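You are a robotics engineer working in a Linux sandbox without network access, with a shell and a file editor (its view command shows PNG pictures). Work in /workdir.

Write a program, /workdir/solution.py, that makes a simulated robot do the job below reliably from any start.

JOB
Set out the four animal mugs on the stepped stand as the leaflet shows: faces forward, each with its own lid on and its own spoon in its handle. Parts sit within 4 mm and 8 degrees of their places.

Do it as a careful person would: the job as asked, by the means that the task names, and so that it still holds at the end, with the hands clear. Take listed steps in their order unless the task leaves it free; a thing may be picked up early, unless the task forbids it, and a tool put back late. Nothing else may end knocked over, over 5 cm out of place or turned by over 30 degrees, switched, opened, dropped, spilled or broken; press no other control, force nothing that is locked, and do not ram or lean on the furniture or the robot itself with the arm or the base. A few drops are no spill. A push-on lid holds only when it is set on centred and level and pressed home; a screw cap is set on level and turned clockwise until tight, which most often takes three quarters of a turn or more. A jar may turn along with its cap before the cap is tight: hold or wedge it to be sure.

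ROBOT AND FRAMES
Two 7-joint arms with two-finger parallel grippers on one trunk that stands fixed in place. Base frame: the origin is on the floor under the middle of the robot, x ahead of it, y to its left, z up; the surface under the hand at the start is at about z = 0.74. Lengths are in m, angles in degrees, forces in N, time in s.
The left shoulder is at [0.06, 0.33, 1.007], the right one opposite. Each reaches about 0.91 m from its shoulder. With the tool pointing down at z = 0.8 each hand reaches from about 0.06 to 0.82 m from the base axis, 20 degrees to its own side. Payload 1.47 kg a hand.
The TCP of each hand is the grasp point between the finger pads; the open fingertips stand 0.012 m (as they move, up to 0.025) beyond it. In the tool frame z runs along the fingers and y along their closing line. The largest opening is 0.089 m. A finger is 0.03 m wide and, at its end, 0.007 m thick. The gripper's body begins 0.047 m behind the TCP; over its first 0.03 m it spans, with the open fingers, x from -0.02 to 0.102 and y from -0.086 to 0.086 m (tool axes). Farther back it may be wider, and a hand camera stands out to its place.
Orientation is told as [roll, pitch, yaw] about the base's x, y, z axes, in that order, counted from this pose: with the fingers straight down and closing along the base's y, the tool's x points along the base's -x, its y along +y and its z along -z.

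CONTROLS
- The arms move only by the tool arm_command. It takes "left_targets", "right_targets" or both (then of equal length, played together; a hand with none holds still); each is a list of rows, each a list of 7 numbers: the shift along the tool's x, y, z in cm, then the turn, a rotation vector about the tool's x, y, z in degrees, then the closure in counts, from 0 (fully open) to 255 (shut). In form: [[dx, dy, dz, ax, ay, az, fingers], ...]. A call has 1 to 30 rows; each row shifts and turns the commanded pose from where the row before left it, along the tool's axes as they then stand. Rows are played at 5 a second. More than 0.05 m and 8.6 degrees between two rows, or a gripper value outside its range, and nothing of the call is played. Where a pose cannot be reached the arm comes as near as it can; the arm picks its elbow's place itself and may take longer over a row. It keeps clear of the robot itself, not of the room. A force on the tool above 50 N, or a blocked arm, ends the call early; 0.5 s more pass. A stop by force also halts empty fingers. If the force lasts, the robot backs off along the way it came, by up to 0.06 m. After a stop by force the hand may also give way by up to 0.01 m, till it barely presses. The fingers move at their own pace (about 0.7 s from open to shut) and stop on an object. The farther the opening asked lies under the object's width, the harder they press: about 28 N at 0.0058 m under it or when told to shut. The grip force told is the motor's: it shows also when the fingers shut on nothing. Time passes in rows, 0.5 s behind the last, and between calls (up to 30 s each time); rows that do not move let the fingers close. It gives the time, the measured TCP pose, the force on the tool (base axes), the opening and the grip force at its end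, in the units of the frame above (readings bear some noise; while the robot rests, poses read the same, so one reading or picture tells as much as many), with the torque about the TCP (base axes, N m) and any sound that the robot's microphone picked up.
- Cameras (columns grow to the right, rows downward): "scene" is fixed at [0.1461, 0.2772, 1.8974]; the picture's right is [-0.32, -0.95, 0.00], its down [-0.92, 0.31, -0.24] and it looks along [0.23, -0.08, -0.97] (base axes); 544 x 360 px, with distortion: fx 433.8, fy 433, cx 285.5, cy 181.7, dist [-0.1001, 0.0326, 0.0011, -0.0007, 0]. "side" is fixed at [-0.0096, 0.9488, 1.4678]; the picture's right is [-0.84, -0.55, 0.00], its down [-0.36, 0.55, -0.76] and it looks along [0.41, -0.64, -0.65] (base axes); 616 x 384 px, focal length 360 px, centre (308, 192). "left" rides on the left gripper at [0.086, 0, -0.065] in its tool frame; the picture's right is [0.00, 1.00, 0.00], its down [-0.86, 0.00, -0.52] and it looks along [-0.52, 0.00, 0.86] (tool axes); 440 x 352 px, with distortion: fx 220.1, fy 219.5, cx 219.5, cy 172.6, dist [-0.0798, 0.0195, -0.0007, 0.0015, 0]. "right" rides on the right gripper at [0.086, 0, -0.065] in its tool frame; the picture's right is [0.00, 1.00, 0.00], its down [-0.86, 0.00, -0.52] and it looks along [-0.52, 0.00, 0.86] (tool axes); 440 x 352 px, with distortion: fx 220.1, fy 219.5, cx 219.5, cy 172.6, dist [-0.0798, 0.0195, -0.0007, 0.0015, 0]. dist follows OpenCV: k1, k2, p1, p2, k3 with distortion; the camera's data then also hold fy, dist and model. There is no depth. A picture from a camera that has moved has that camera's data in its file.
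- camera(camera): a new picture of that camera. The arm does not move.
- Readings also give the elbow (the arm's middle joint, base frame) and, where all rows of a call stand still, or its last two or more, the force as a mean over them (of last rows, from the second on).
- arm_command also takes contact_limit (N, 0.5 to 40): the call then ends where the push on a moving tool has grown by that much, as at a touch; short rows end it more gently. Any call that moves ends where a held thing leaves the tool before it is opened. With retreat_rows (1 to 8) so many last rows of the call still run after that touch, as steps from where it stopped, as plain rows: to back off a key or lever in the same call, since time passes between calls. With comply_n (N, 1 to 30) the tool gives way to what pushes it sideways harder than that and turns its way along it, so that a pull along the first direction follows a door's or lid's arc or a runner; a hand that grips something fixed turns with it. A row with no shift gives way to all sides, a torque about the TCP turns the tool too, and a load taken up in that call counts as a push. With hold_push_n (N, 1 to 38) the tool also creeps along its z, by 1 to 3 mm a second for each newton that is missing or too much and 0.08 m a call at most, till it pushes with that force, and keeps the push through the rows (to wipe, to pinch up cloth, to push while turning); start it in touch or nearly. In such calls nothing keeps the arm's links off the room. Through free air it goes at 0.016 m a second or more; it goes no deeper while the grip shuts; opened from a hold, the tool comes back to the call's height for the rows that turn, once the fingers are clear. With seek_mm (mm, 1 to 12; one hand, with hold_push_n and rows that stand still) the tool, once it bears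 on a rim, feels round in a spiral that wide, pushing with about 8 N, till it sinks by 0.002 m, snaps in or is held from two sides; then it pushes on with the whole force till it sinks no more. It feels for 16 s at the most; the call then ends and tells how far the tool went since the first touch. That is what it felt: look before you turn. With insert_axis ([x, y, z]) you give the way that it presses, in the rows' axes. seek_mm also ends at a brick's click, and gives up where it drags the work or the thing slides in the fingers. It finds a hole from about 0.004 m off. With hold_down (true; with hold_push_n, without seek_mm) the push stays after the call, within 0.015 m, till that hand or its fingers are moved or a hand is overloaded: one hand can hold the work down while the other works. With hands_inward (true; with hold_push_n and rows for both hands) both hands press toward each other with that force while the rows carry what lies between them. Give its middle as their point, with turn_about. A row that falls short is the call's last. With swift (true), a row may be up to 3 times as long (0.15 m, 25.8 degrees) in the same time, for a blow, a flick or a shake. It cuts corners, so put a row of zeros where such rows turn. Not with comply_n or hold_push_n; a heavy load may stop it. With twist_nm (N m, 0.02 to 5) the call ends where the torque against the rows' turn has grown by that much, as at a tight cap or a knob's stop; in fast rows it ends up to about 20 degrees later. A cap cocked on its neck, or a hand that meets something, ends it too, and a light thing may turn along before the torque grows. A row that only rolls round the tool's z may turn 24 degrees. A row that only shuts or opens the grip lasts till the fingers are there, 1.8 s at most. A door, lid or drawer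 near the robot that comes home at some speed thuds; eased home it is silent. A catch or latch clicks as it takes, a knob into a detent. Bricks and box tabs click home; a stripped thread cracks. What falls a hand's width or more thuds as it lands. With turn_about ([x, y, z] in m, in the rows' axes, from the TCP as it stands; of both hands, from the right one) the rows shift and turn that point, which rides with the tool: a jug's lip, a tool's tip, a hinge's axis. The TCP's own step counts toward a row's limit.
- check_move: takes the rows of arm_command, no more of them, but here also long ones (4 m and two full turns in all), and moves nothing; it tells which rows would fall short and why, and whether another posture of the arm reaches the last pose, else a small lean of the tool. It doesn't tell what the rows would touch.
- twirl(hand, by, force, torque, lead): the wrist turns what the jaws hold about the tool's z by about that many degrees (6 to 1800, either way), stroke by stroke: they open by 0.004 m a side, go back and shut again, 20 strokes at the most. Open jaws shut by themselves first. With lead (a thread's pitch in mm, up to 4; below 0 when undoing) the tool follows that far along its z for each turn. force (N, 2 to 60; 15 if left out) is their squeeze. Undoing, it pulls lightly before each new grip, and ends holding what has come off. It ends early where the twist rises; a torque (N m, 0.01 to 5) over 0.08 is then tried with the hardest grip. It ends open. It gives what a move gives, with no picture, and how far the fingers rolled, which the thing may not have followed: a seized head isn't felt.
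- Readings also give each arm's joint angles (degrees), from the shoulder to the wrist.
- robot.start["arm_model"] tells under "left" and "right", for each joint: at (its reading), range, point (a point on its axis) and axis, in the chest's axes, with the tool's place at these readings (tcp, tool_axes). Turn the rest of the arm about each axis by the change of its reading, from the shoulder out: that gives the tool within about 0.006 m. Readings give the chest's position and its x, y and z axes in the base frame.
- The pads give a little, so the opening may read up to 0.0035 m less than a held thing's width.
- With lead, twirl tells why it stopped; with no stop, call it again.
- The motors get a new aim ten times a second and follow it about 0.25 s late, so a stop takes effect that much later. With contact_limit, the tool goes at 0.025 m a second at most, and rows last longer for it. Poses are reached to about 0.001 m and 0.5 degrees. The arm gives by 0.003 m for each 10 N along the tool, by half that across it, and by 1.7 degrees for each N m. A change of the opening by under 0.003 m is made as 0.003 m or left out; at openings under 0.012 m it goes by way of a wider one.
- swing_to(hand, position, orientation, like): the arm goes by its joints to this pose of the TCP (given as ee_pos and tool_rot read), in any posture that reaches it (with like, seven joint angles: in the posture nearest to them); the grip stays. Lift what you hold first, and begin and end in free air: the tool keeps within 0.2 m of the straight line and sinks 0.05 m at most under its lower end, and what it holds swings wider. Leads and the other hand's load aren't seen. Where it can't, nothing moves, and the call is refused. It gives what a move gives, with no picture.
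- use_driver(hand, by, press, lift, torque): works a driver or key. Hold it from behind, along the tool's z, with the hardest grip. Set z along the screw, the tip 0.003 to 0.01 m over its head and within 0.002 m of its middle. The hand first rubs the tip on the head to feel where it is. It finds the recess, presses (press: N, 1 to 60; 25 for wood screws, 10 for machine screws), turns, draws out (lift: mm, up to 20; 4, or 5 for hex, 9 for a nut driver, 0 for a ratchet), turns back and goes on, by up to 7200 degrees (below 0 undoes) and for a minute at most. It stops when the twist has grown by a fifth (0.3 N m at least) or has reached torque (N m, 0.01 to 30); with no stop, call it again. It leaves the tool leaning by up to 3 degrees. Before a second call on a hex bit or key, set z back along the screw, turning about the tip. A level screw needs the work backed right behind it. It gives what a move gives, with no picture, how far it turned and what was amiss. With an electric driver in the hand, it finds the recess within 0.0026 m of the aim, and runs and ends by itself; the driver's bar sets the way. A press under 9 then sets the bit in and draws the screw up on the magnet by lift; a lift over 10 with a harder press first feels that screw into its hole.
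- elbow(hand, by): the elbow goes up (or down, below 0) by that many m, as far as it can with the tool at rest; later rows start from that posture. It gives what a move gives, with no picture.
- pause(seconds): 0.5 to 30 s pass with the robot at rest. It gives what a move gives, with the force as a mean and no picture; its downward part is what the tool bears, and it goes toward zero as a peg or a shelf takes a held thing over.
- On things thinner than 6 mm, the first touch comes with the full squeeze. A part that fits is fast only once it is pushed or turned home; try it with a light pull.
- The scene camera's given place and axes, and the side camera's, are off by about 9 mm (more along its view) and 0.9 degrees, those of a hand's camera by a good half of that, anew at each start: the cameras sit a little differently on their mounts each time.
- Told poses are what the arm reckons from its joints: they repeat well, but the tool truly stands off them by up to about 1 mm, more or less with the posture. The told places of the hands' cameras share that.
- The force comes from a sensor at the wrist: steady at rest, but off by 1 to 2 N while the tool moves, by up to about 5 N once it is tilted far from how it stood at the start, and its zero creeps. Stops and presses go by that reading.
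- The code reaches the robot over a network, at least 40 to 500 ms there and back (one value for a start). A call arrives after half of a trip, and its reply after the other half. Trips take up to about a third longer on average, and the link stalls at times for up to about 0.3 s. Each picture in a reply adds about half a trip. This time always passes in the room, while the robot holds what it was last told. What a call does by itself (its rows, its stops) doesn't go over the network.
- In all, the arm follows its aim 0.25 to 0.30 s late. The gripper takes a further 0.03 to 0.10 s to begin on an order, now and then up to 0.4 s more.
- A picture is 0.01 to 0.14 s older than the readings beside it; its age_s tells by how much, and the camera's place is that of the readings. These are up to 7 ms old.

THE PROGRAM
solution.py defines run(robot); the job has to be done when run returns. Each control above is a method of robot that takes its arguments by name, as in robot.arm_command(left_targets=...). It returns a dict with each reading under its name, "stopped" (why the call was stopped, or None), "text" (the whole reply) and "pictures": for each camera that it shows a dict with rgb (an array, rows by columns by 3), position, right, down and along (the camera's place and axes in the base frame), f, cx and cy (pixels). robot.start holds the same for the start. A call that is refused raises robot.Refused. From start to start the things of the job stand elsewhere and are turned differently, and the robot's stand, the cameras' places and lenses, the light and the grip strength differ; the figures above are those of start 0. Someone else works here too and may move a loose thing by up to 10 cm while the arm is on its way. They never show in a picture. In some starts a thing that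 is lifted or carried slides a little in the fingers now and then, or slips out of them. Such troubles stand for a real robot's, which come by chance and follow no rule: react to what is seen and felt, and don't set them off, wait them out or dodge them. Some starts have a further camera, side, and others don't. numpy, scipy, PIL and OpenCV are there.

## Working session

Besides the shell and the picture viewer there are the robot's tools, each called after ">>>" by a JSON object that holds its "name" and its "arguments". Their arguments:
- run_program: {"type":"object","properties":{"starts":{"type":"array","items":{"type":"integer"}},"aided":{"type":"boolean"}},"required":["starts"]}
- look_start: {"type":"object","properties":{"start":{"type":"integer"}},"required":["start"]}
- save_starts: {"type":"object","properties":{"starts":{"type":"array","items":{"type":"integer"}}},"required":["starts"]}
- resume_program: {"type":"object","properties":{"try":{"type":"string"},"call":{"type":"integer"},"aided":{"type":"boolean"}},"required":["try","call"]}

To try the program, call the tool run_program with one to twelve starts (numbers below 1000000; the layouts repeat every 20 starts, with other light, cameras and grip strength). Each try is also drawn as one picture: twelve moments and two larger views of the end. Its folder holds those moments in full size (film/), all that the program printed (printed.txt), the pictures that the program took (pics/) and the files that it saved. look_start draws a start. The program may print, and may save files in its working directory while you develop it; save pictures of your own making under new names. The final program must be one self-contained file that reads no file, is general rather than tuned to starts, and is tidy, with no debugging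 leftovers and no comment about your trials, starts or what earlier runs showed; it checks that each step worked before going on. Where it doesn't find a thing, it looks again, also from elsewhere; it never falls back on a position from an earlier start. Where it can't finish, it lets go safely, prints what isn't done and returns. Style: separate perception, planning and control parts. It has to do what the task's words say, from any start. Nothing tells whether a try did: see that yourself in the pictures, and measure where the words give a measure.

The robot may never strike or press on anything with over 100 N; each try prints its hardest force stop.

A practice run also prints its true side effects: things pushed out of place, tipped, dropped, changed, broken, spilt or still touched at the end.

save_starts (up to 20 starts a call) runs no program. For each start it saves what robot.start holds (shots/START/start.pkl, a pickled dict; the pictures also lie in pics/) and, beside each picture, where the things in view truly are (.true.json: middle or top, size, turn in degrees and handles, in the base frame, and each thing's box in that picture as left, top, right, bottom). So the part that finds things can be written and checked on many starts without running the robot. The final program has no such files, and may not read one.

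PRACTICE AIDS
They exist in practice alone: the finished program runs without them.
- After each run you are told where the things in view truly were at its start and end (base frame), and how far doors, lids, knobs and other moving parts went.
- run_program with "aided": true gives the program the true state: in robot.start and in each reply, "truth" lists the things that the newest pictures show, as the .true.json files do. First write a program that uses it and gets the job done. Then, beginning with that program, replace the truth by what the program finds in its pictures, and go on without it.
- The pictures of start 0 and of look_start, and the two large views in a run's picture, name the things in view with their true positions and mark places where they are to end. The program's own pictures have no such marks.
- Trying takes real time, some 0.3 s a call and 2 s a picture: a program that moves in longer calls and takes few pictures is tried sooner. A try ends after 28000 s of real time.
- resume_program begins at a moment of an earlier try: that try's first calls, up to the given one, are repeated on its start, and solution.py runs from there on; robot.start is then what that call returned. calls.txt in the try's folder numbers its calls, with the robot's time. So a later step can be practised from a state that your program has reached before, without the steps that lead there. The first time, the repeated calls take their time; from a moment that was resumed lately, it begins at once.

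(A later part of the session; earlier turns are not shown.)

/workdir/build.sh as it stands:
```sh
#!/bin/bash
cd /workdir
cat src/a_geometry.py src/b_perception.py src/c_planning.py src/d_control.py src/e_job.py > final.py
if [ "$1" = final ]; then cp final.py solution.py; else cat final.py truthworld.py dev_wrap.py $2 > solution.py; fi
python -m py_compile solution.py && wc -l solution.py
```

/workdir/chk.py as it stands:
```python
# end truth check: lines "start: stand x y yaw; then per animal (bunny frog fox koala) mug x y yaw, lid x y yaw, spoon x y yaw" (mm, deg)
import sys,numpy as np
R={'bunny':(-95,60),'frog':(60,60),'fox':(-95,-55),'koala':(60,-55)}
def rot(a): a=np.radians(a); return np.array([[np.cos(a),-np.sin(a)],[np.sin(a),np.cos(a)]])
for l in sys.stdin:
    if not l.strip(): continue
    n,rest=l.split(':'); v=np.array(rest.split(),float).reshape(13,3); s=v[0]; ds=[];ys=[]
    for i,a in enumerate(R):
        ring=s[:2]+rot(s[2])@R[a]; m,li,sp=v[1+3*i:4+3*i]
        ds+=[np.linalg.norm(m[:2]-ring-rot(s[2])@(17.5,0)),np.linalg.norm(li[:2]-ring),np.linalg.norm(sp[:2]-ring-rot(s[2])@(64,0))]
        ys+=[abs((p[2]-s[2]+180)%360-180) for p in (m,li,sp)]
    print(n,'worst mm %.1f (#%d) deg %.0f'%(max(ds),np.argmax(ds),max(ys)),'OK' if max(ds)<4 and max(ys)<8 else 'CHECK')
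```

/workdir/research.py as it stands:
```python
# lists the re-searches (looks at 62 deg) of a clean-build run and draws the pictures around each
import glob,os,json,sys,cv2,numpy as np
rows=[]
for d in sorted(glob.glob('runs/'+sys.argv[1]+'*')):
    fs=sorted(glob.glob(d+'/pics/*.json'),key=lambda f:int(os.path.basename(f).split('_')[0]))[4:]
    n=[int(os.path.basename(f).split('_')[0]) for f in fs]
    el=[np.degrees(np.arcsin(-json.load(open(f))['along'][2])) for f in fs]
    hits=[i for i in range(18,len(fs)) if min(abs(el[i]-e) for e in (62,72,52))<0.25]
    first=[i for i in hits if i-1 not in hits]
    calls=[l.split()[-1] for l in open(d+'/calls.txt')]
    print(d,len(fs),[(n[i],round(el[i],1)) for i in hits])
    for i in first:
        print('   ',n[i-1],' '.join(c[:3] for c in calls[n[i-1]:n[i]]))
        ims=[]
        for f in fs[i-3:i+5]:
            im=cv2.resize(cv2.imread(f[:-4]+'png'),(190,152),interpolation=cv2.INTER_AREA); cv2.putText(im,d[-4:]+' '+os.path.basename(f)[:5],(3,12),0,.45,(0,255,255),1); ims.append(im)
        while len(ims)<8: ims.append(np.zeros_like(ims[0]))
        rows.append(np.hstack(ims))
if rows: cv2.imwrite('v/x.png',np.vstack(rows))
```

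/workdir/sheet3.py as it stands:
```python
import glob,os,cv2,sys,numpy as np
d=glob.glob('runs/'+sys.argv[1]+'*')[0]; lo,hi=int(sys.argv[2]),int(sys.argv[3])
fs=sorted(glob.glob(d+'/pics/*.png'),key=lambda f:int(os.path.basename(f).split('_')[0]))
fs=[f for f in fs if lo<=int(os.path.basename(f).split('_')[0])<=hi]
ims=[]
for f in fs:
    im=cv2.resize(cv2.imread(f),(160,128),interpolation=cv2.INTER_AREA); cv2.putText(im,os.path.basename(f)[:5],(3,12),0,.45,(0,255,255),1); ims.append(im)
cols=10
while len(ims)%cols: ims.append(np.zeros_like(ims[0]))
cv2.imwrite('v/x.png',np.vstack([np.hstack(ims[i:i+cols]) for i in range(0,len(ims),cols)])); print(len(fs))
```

```bash
cd /workdir && cat > end050.txt <<'EOF'
8252: 383 203 -91  445 279 -91 447 296 -92 444 232 -91  442 124 -91 443 142 -92 441 77 -92  331 281 -91 331 298 -92 329 234 -91  327 126 -92 327 143 -94 325 80 -92
8273: 461 162 5  380 215 4 361 215 4 427 219 5  534 228 5 517 227 5 580 233 4  388 101 4 371 100 5 435 104 5  544 114 5 526 112 5 590 118 5
8294: 482 203 -94  547 276 -93 548 294 -94 544 229 -94  536 121 -93 537 139 -94 534 75 -94  432 283 -95 433 300 -96 427 237 -94  422 129 -93 422 146 -94 420 82 -94
8315: 429 178 -7  359 246 -7 340 249 -7 404 240 -7  513 228 -6 496 230 -7 559 223 -7  345 132 -7 328 134 -7 391 127 -6  501 114 -7 484 116 -7 546 108 -7
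8336: 401 299 -80  447 386 -81 445 404 -81 455 340 -81  472 232 -81 470 249 -83 479 186 -81  335 367 -81 332 384 -81 341 321 -81  360 213 -82 357 231 -82 367 166 -81
8357: 485 210 -90  546 286 -91 547 304 -92 545 239 -91  546 133 -90 546 151 -90 545 86 -90  429 287 -91 430 304 -91 428 240 -90  430 133 -90 431 150 -90 430 86 -90
8378: 380 202 -87  437 283 -87 437 301 -87 440 236 -88  444 128 -87 443 146 -88 446 81 -88  321 276 -87 320 295 -86 324 230 -87  329 121 -88 328 139 -88 331 75 -88
8399: 397 163 -89  457 240 -90 458 258 -90 457 193 -90  459 86 -90 459 104 -91 458 39 -90  341 240 -90 342 257 -89 342 194 -90  344 84 -90 344 102 -90 344 37 -90
8404: 448 255 -92  512 331 -93 513 348 -92 510 284 -92  505 175 -92 506 192 -94 504 129 -92  397 335 -92 398 354 -93 395 289 -92  391 180 -92 392 197 -93 389 133 -93
8430: 558 202 -92  620 278 -92 621 296 -92 618 232 -91  616 124 -92 617 143 -92 615 78 -92  505 281 -93 506 299 -93 503 234 -92  501 126 -92 502 144 -92 500 80 -92
8453: 461 162 5  378 216 4 360 214 4 425 219 5  534 228 5 516 226 5 580 233 5  388 101 3 370 100 4 435 104 4  544 113 5 526 112 5 590 118 6
8477: 485 210 -90  545 288 -91 546 307 -91 544 242 -90  545 133 -90 545 151 -91 545 86 -90  429 287 -90 430 305 -90 428 241 -90  431 132 -91 430 150 -90 430 86 -90
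EOF
python chk.py < end050.txt; sed -i 's/round(el\[i\],1)/int(round(el[i]))/' research.py; sed -i '/print(.   .,n\[i-1\]/d' research.py; python research.py 050
```

```text
8252 worst mm 2.5 (#1) deg 3 OK
8273 worst mm 2.1 (#2) deg 1 OK
8294 worst mm 2.4 (#8) deg 2 OK
8315 worst mm 2.2 (#10) deg 1 OK
8336 worst mm 2.9 (#5) deg 3 OK
8357 worst mm 2.2 (#8) deg 2 OK
8378 worst mm 2.3 (#1) deg 1 OK
8399 worst mm 2.9 (#1) deg 2 OK
8404 worst mm 2.7 (#7) deg 2 OK
8430 worst mm 3.3 (#4) deg 1 OK
8453 worst mm 1.6 (#7) deg 2 OK
8477 worst mm 2.2 (#1) deg 1 OK
runs/050_start8252 108 [(257, 62), (260, 62), (329, 62), (332, 62)]
runs/050_start8273 96 []
runs/050_start8294 98 [(484, 62)]
runs/050_start8315 100 [(104, 62), (108, 62)]
runs/050_start8336 96 []
runs/050_start8357 99 [(98, 62), (103, 62)]
runs/050_start8378 142 [(112, 62), (117, 62)]
runs/050_start8399 96 []
runs/050_start8404 97 []
runs/050_start8430 130 [(215, 62), (250, 62), (437, 62), (441, 62)]
runs/050_start8453 100 [(473, 62), (476, 62)]
runs/050_start8477 97 []
```

View /workdir/v/x.png

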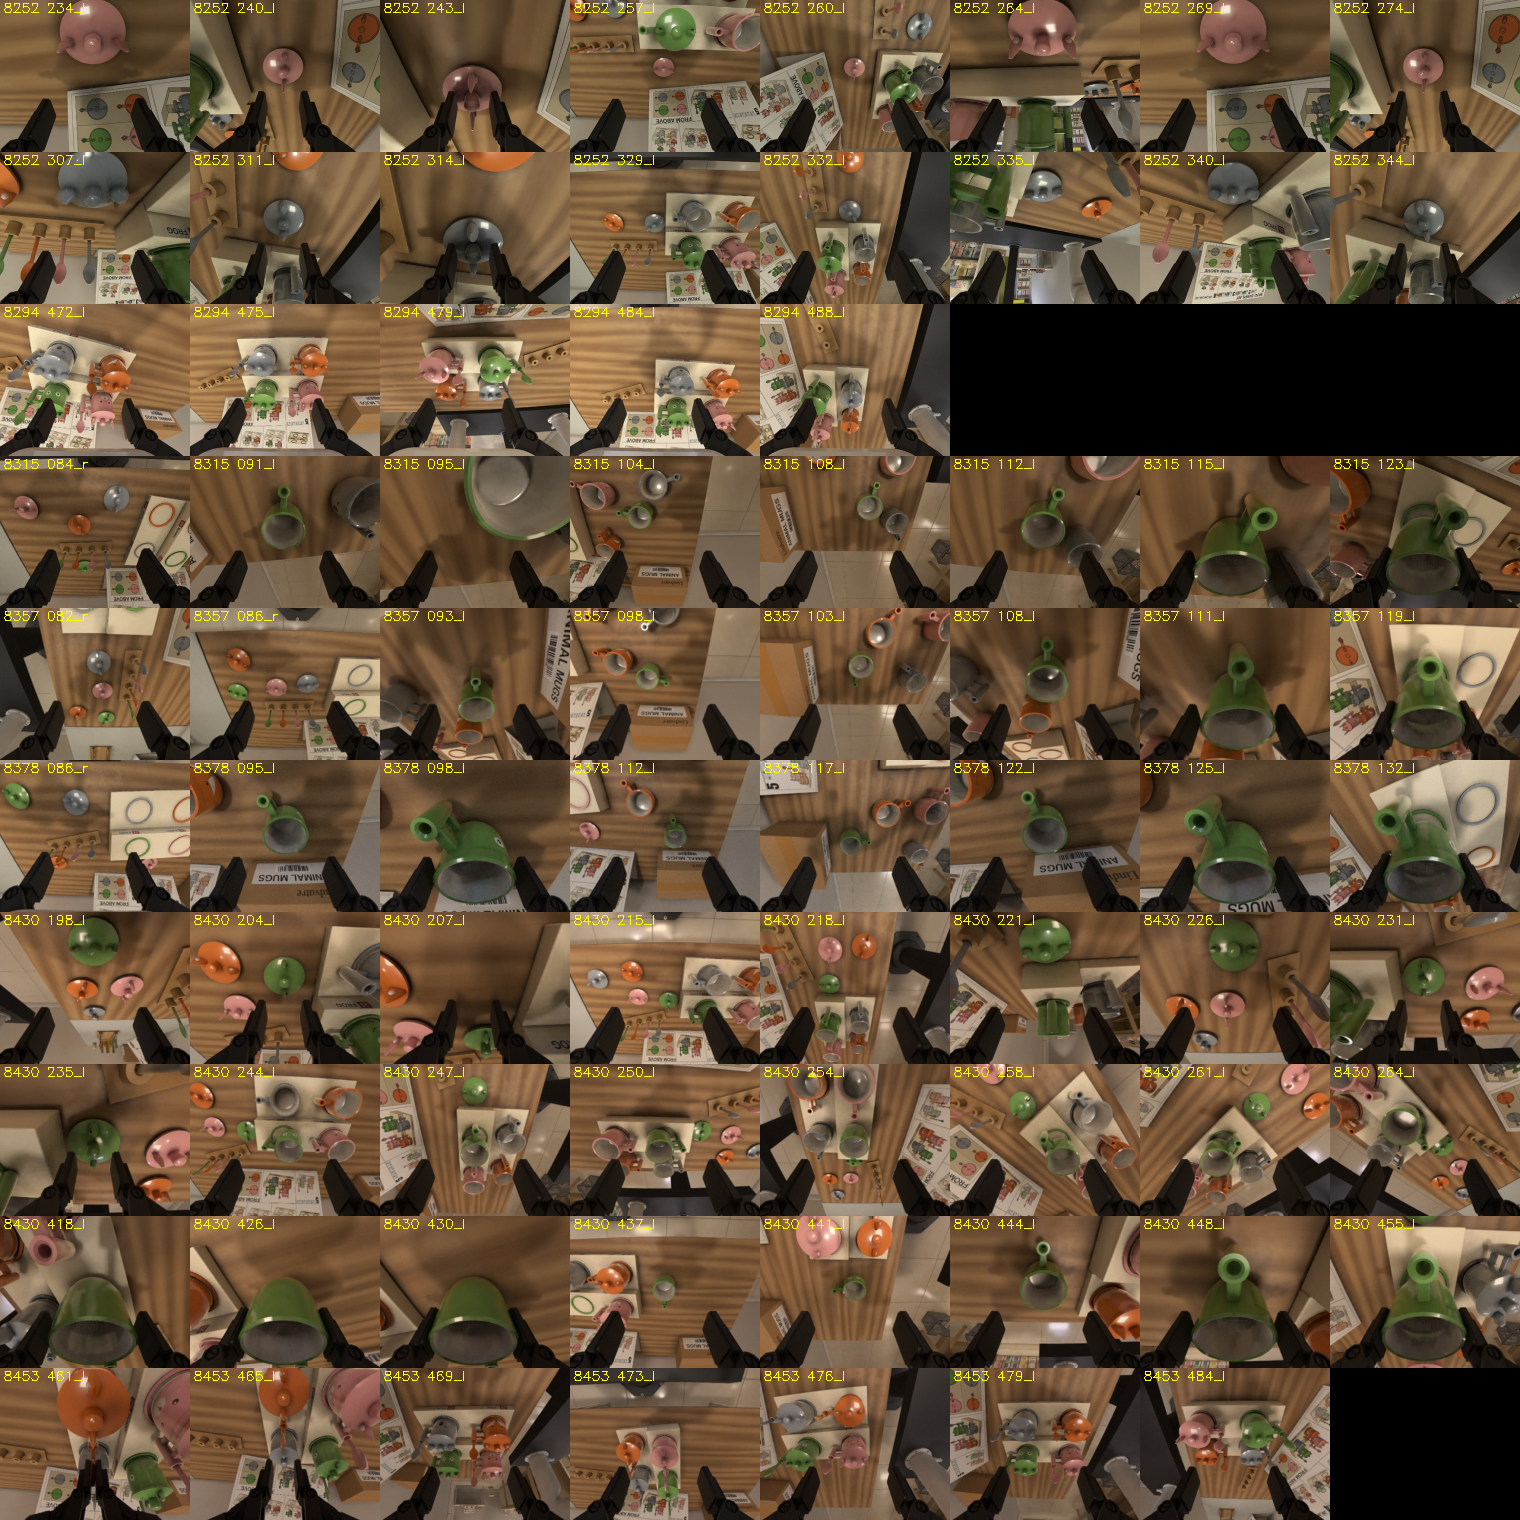

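```bash
cd /workdir && python sheet3.py 050_start8430 195 480 && cp v/x.png v/a.png && python sheet3.py 050_start8378 130 720 && cp v/x.png v/b.png
```

```text
57
118
```

View /workdir/v/a.png

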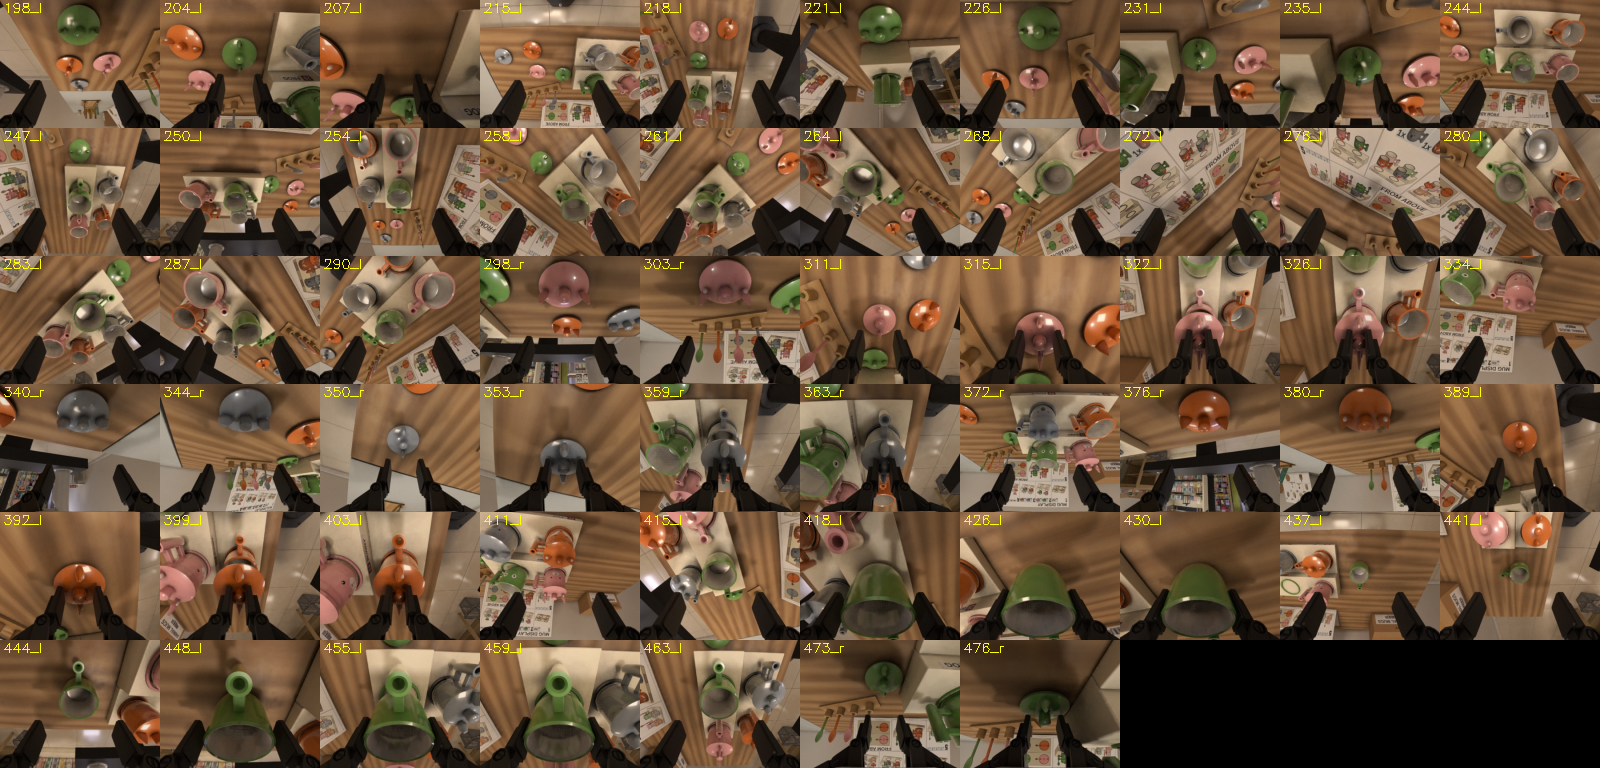

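View /workdir/v/b.png

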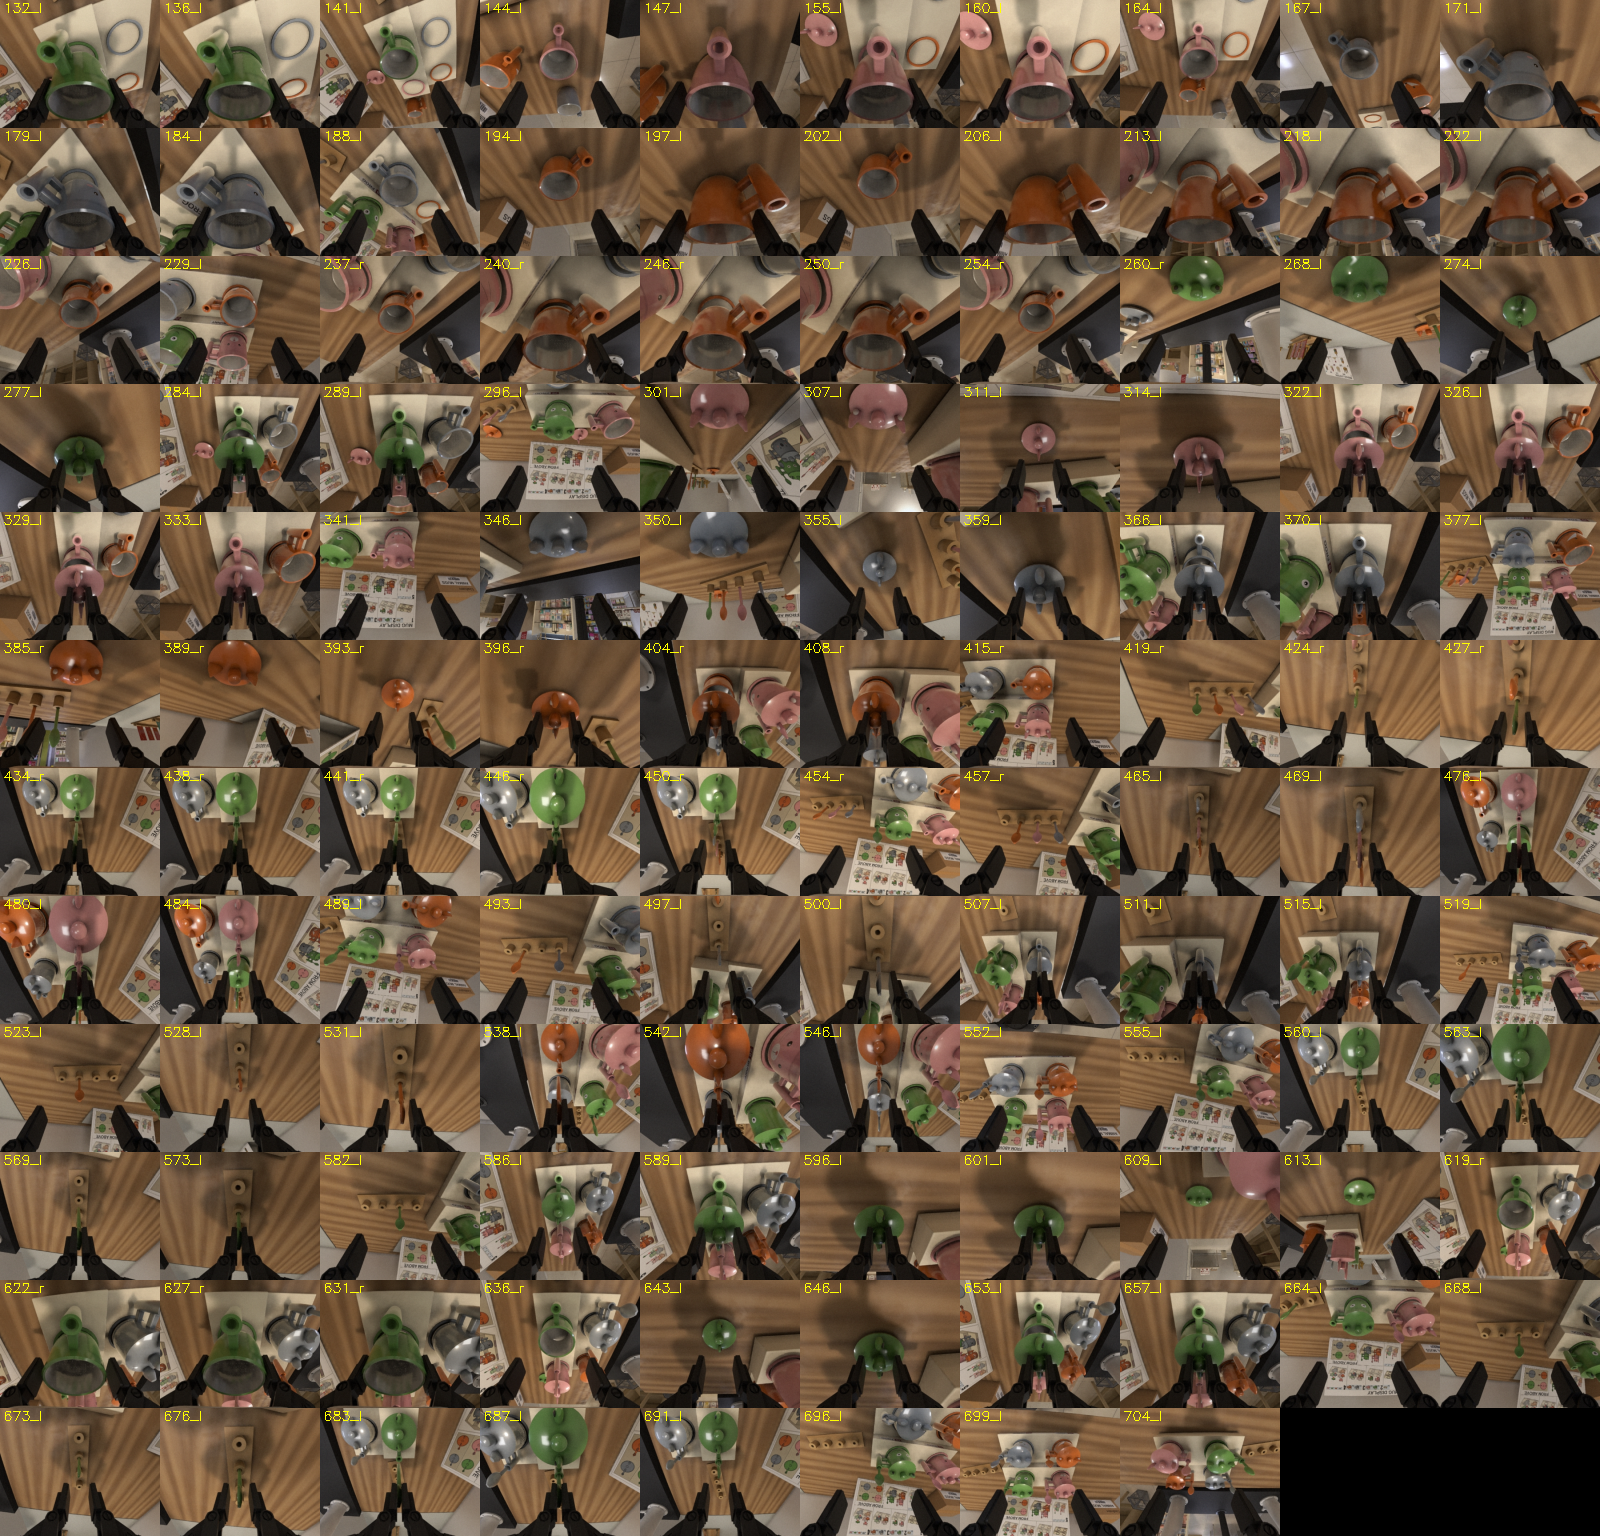

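```bash
cd /workdir && ./build.sh dev && cat dev_wrap.py | head -80
```

```text
2523 solution.py


# ---------------- development logging (not part of the final program) ----------------
import pickle, sys, time, traceback, builtins
np.set_printoptions(precision=1,suppress=True,linewidth=200)
_out=open('dev.txt','w')
def log(*a): builtins.print(*a,file=_out,flush=True)
def print(*a): builtins.print(*a); log('PRINT',*a)
def _six(T): return np.r_[1000*T[:3,3],np.degrees(rotvec_of(T))]
def _stack():
    f=sys._getframe(2); names=[]; part=None
    while f:
        n=f.f_code.co_name
        if n in('overlook','comb','survey','find_again','study_lid','study_spoon','review','reach_for','watch','set_down','put_back','move','set_out','verify','lift','find_loose','rescue','put_aside','search'): names.append(n)
        if n=='set_out': part=f.f_locals.get('part')
        f=f.f_back
    return (str(part).replace(' ','_')+':' if part else '')+'/'.join(n for n in names[::-1] if n!='set_out')
class Rec:
    def __init__(s,robot):
        s.robot=robot; s.start=robot.start; s.Refused=robot.Refused; s.log=[]; s.truth={}; s.last=robot.start; s.n=0; s.note(robot.start); s.job=None; s.fresh=[]
    def note(s,r):
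        for t in r.get('truth',[]) or []: s.truth[t['name']]=t
    def __getattr__(s,name):
        def f(**k):
            try: r=getattr(s.robot,name)(**k)
            except s.Refused as e: s.n+=1; log('  REFUSED',s.n,_stack(),str(e)[:150]); raise
            s.n+=1; s.note(r)
            if name=='camera':
                pic=dict(r['pictures'][k['camera']]); pic['rgb']=cv2.imencode('.png',pic['rgb'])[1]; s.fresh=[t['name'] for t in r.get('truth',[]) or []]
                s.log.append(dict(tag=_stack(),side=k['camera'],pic=pic,truth=dict(s.truth),fresh=s.fresh,call=s.n,read={a:b for a,b in s.last.items() if a not in('pictures','text','truth','arm_model')},
                    aim=s.job.rig.hands[k['camera']].aim,belief={(t.kind,t.animal):t.pose for t in s.job.world.things},mounts={a:(c.mount,c.wood,c.calibrated) for a,c in s.job.rig.perception.cameras.items()}))
            else:
                s.last=r
                if r['stopped'] and not ('as much as was asked' in r['stopped'] and 'set_down' in _stack()): log('  STOP',s.n,_stack(),r['stopped'][:200])
            return r
        return f
    def err(s,thing):
        if thing.kind=='lying spoon' and thing.pose is not None:
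            ts=[t for n,t in s.truth.items() if NAMES.get(n)==('spoon',thing.animal)]
            return f"dc{1000*(carry(thing.pose@SPOON_LAID,np.array([0,0,.055]))-ts[0]['centre'])} yaw{yaw_of(thing.pose)/DEG:.0f}/{ts[0]['yaw']} tilt{ts[0]['tilt']}" if ts else ''
        if thing.kind in ('askew lid','upturned lid') and thing.pose is not None:
            ts=[t for n,t in s.truth.items() if NAMES.get(n)==('lid',thing.animal)]
            return f"dc{1000*(carry(thing.pose@thing.laid,np.array([0,0,ts[0]['size'][2]/2]))-ts[0]['centre'])} tilt{tilt_of(thing.pose@thing.laid)/DEG:.0f}/{ts[0]['tilt']}" if ts else ''
        if thing.kind in FALLEN and thing.pose is not None:
            ts=[t for n,t in s.truth.items() if NAMES.get(n)==('mug',thing.animal)]
            return f"dc{1000*(carry(thing.pose@FALLEN[thing.kind][1],np.array([.0175,0,.036]))-ts[0]['centre'])} dh{1000*(carry(thing.pose@FALLEN[thing.kind][1],np.array([.064,0,.039]))-ts[0]['handles'][0])} tilt{ts[0]['tilt']}" if ts else ''
        ts=[t for n,t in s.truth.items() if NAMES.get(n)==(thing.kind,thing.animal)]
        if not ts or thing.pose is None: return ''
        P=thing.pose
        if thing.kind=='spoon': P=P@shift(z=.055); P=upright(P[0,3],P[1,3],P[2,3]-.055,yaw_of(P))
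        e=_six(inverse(truth_pose(ts[0]))@P); return f"err{e[[0,1,2,5]]}"+(f" TILT{ts[0]['tilt']}" if ts[0]['tilt']>2 else '')+('' if ts[0]['name'] in s.fresh else ' (old)')
R=None
def _wrap(cls,name,after):
    orig=getattr(cls,name)
    def f(self,*a,**k):
        pre=[x.pose if isinstance(x,Thing) else None for x in a]
        try: r=orig(self,*a,**k)
        except Setback as e:
            if name in('move','study','survey'): log(f'  SETBACK {name} n{R.n} p{len(R.log)-1}:',e)
            raise
        after(self,r,pre,*a,**k); return r
    setattr(cls,name,f)
_m=[0]
def _refine(self,r,pre,*a,**k): _m[0]=r
_wrap(Perception,'refine',_refine)
def _at(): return f'n{R.n} p{len(R.log)-1}'
_wrap(Perception,'measure',lambda s,r,pre,views,t,doubts=None: log(f"  {_at()} measure {t} {'ok' if r else 'FAIL'} m{_m[0]:.2f} d{_six(inverse(pre[1])@t.pose)[[0,1,5]]} {R.err(t)}"))
_wrap(Perception,'measure_nudge',lambda s,r,pre,view,t,sp: log(f"  {_at()} nudge {t} d{_six(inverse(pre[1])@t.pose)[[0,1,5]]} misfit{s.world.misfit(t):.2f} {R.err(t)}"))
_wrap(Perception,'measure_mouth',lambda s,r,pre,view,t: log(f"  {_at()} base {t} d{_six(inverse(pre[1])@t.pose)[[0,1,5]]} {R.err(t)}"))
_wrap(Perception,'belies',lambda s,r,pre,view,t: r and log(f'  {_at()} BELIES {t} FAIL m{s.match([view],t,0.003):.2f} {R.err(t)}'))
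def _shows(s,r,pre,views,t):
    if views and sys._getframe(2).f_code.co_name not in('measure','<genexpr>','find_spoons','choose') or 'review' in _stack(): log(f"  {_at()} shows {t} {'ok' if r else 'FAIL'} m{s.match(views,t,0.003):.2f}"+(f" g{glaze_share(views,t,s.world.known()):.2f}" if t.animal else '')+f" {R.err(t)}"+(' review' if 'review' in _stack() else ''))
_wrap(Perception,'shows',_shows)
_ms=mark_strengths
def mark_strengths(*a):
    r=_ms(*a); log(f"  {_at()} marks {a[1]}",[round(float(x),2) for x in r]); return r
_choose=Perception.choose
def _choose2(s,views,t,peaks,*a,**k):
    r=_choose(s,views,t,peaks,*a,**k); log(f"  {_at()} choose {t}",sorted([round(float(p[0]),2) for p in peaks])[::-1][:3],f"m{s.match(best_views(views,t,5),t):.2f}" if r else 'none'); return r
Perception.choose=_choose2
```

>>> {"name": "run_program", "arguments": {"starts": [8430,8378]}}

```text
start 8430: the program ran to its end; ended at 918 s after 521 calls; force stops 0; side effects: none; picture: runs/051_start8430/film.png
truly, at the start (base frame, m): stepped mug stand middle [0.558, 0.202, 0.773], turned -92.0 degrees; bunny mug middle [0.754, 0.369, 0.776], turned 10.0 degrees; bunny lid middle [0.601, -0.122, 0.762], turned -91.0 degrees; pink china spoon middle [0.722, -0.087, 0.803], turned -74.0 degrees; frog mug middle [0.791, 0.542, 0.776], turned 55.0 degrees; frog lid middle [0.522, -0.013, 0.758], turned 179.0 degrees; green china spoon middle [0.75, -0.187, 0.803], turned -74.0 degrees; fox mug middle [0.613, 0.684, 0.776], turned 110.0 degrees; fox lid middle [0.491, -0.131, 0.758], turned -111.0 degrees; orange china spoon middle [0.736, -0.137, 0.803], turned -74.0 degrees; koala mug middle [0.546, 0.544, 0.776], turned 171.0 degrees; koala lid middle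 [0.519, -0.271, 0.758], turned 113.0 degrees; grey china spoon middle [0.708, -0.037, 0.803], turned -74.0 degrees; spoon block middle [0.73, -0.111, 0.758], turned -74.0 degrees
truly, at the end (base frame, m): stepped mug stand middle [0.558, 0.202, 0.773], turned -92.0 degrees; bunny mug middle [0.62, 0.279, 0.838], turned -92.0 degrees; bunny lid middle [0.621, 0.296, 0.889], turned -92.0 degrees; pink china spoon middle [0.619, 0.233, 0.877], turned -92.0 degrees; frog mug middle [0.617, 0.123, 0.838], turned -91.0 degrees; frog lid middle [0.618, 0.141, 0.885], turned -92.0 degrees; green china spoon middle [0.616, 0.076, 0.877], turned -92.0 degrees; fox mug middle [0.505, 0.281, 0.8], turned -93.0 degrees; fox lid middle [0.506, 0.299, 0.847], turned -93.0 degrees; orange china spoon middle [0.502, 0.234, 0.839], turned -92.0 degrees; koala mug middle [0.502, 0.126, 0.8], turned -92.0 degrees; koala lid middle [0.502, 0.143, 0.847], turned -92.0 degrees; grey china spoon middle [0.501, 0.079, 0.839], turned -92.0 degrees
All parts are in their places.

start 8378: the program ran to its end; ended at 789 s after 492 calls; force stops 0; side effects: none; picture: runs/051_start8378/film.png
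truly, at the start (base frame, m): stepped mug stand middle [0.38, 0.202, 0.773], turned -87.0 degrees; bunny mug middle [0.316, 0.457, 0.776], turned -99.0 degrees; bunny lid middle [0.577, 0.252, 0.762], turned -3.0 degrees; pink china spoon middle [0.449, -0.058, 0.803], turned -78.0 degrees; frog mug middle [0.53, 0.625, 0.776], turned -155.0 degrees; frog lid middle [0.282, -0.245, 0.758], turned 52.0 degrees; green china spoon middle [0.471, -0.16, 0.803], turned -78.0 degrees; fox mug middle [0.452, 0.473, 0.776], turned -146.0 degrees; fox lid middle [0.572, -0.167, 0.758], turned 112.0 degrees; orange china spoon middle [0.46, -0.109, 0.803], turned -78.0 degrees; koala mug middle [0.305, 0.658, 0.776], turned 121.0 degrees; koala lid middle [0.307, -0.058, 0.758], turned 67.0 degrees; grey china spoon middle [0.438, -0.008, 0.803], turned -78.0 degrees; spoon block middle [0.456, -0.084, 0.758], turned -78.0 degrees; mug display leaflet middle [0.758, 0.202, 0.873], turned -95.0 degrees
truly, at the end (base frame, m): stepped mug stand middle [0.38, 0.202, 0.773], turned -87.0 degrees; bunny mug middle [0.436, 0.282, 0.838], turned -87.0 degrees; bunny lid middle [0.436, 0.3, 0.889], turned -88.0 degrees; pink china spoon middle [0.438, 0.236, 0.877], turned -89.0 degrees; frog mug middle [0.442, 0.128, 0.838], turned -87.0 degrees; frog lid middle [0.441, 0.146, 0.885], turned -87.0 degrees; green china spoon middle [0.444, 0.082, 0.877], turned -87.0 degrees; fox mug middle [0.32, 0.278, 0.8], turned -88.0 degrees; fox lid middle [0.318, 0.296, 0.847], turned -88.0 degrees; orange china spoon middle [0.321, 0.231, 0.839], turned -88.0 degrees; koala mug middle [0.329, 0.121, 0.8], turned -88.0 degrees; koala lid middle [0.328, 0.138, 0.847], turned -88.0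 degrees; grey china spoon middle [0.331, 0.075, 0.839], turned -88.0 degrees; red glass pane middle [0.355, -0.645, 0.794], turned -90.0 degrees; red glass pane middle [0.355, -0.725, 0.794], turned -90.0 degrees; teal glass pane middle [0.455, -0.645, 0.794], turned -90.0 degrees
All parts are in their places.
```

```bash
cd /workdir && grep -n "FAIL\|SETBACK\|STOP\|REFUSED\|none" runs/051_start8430/dev.txt | cut -c1-170 | head -30; echo; grep -n "FAIL\|SETBACK\|STOP\|REFUSED\|none" runs/051_start8378/dev.txt | cut -c1-170 | head -20; grep -n "^class \|^def \|    def " src/b_perception.py | cut -c1-110 | tail -62
```

```text
27:  STOP 77 frog_mug:move/reach_for stopped in row 2 (left hand): the force on the tool changed by as much as was asked; the commanded pose now lies on the row's line, a
28:  n79 p19 measure frog mug FAIL m0.03 d[0. 0. 0.] 
29:  SETBACK move n81 p19: the frog mug was not as expected
30:  n90 p21 measure frog mug FAIL m0.04 d[0. 0. 0.] 
210:  n518 p108 shows frog spoon FAIL m0.00 g0.50  review

124:  SETBACK move n314 p69: the fox lid was not as expected
206:  n489 p108 shows frog spoon FAIL m0.03 g0.53  review
184:def shape_of(kind, animal):
240:def hidden_by(things, points, eye, slack):
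255:def outline(view, thing, others=(), spacing=2.5):
284:def edge_scores(views, thing, others, offsets):
296:def spread(span, step):
300:def align(views, thing, others, offsets, turns, doubt=np.inf):
325:def fit(views, doubts, others=(), cameras=(), reaches=(2.5, 2, 1.5, 1.5), pivot=np.zeros(3)):
369:def disc(x, y, z, radius):
373:def strip(x, y, z):
378:def tint_of(kind, animal):
383:def template_of(kind, animal):
418:class Chart:
423:    def __init__(self, views, around=None, masked=()):
431:    def layer(self, tint, height):
444:    def gather(self, layer, points, yaw):
452:    def scores(self, template, yaws, level=TABLE):
457:    def peaks(self, scores, yaws, count, level=TABLE, allowed=None):
481:def patches_of(kind):
495:def evidence(view, part, others, against):
506:def likely_poses(views, part, others, middle, tribes=24, size=100):
533:def kind_at(sort, pose):
553:def mark_strengths(view, lid, others):
573:def glaze_share(views, part, others):
586:def handle_merit(views, mug, others, angle=0.0, span=0.001):
600:def handle_angle(views, mug, others):
602:    def merit(angle):
610:def best_views(views, thing, count):
616:class Perception:
623:    def __init__(self, world):
628:    def match(self, views, thing, span=0.0):
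633:    def shows(self, views, thing):
642:    def shows_spoon(self, views, spoon):
648:    def lacks_handle(self, views, mug):
653:    def turn_to_handle(self, views, mug):
664:    def belies(self, view, thing):
668:    def refine(self, views, thing, doubts, span, turns):
684:    def register(self, views, thing):
689:    def measure(self, views, thing, doubts=STANDING):
701:    def measure_mouth(self, view, mug):
708:    def measure_nudge(self, views, mug, spoon):
716:    def measure_knock(self, views, mug):
729:    def recognise(self, views, thing):
735:    def fit_held(self, view, part, tool, span=0.005):
746:    def measure_held(self, view, part, tool):
759:    def choose(self, views, thing, peaks, span=0.01):
773:    def on_table(self, chart, margin):
778:    def room(self, chart, thing, level, gap=0.022):
785:    def find_table(self, views):
795:    def find_stand(self, views):
807:    def find_backdrop(self, views, thing):
813:    def find_part(self, views, part, spot=None):
829:    def find_spoons(self, views):
836:        def seating(pose):
854:    def find_in_handles(self, views, spoon):
860:    def find_lying_spoons(self, views, spot=None):
870:    def hiding_places(self, views, part, count=4):
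884:    def fit_round(self, views, part, start):
891:    def find_loose(self, views, part, middle):
912:    def shows_loose(self, views, part):
921:    def rests_level(self, views, part):
926:    def find_missing(self, views, spot=None):
947:    def calibrate(self, views):
```

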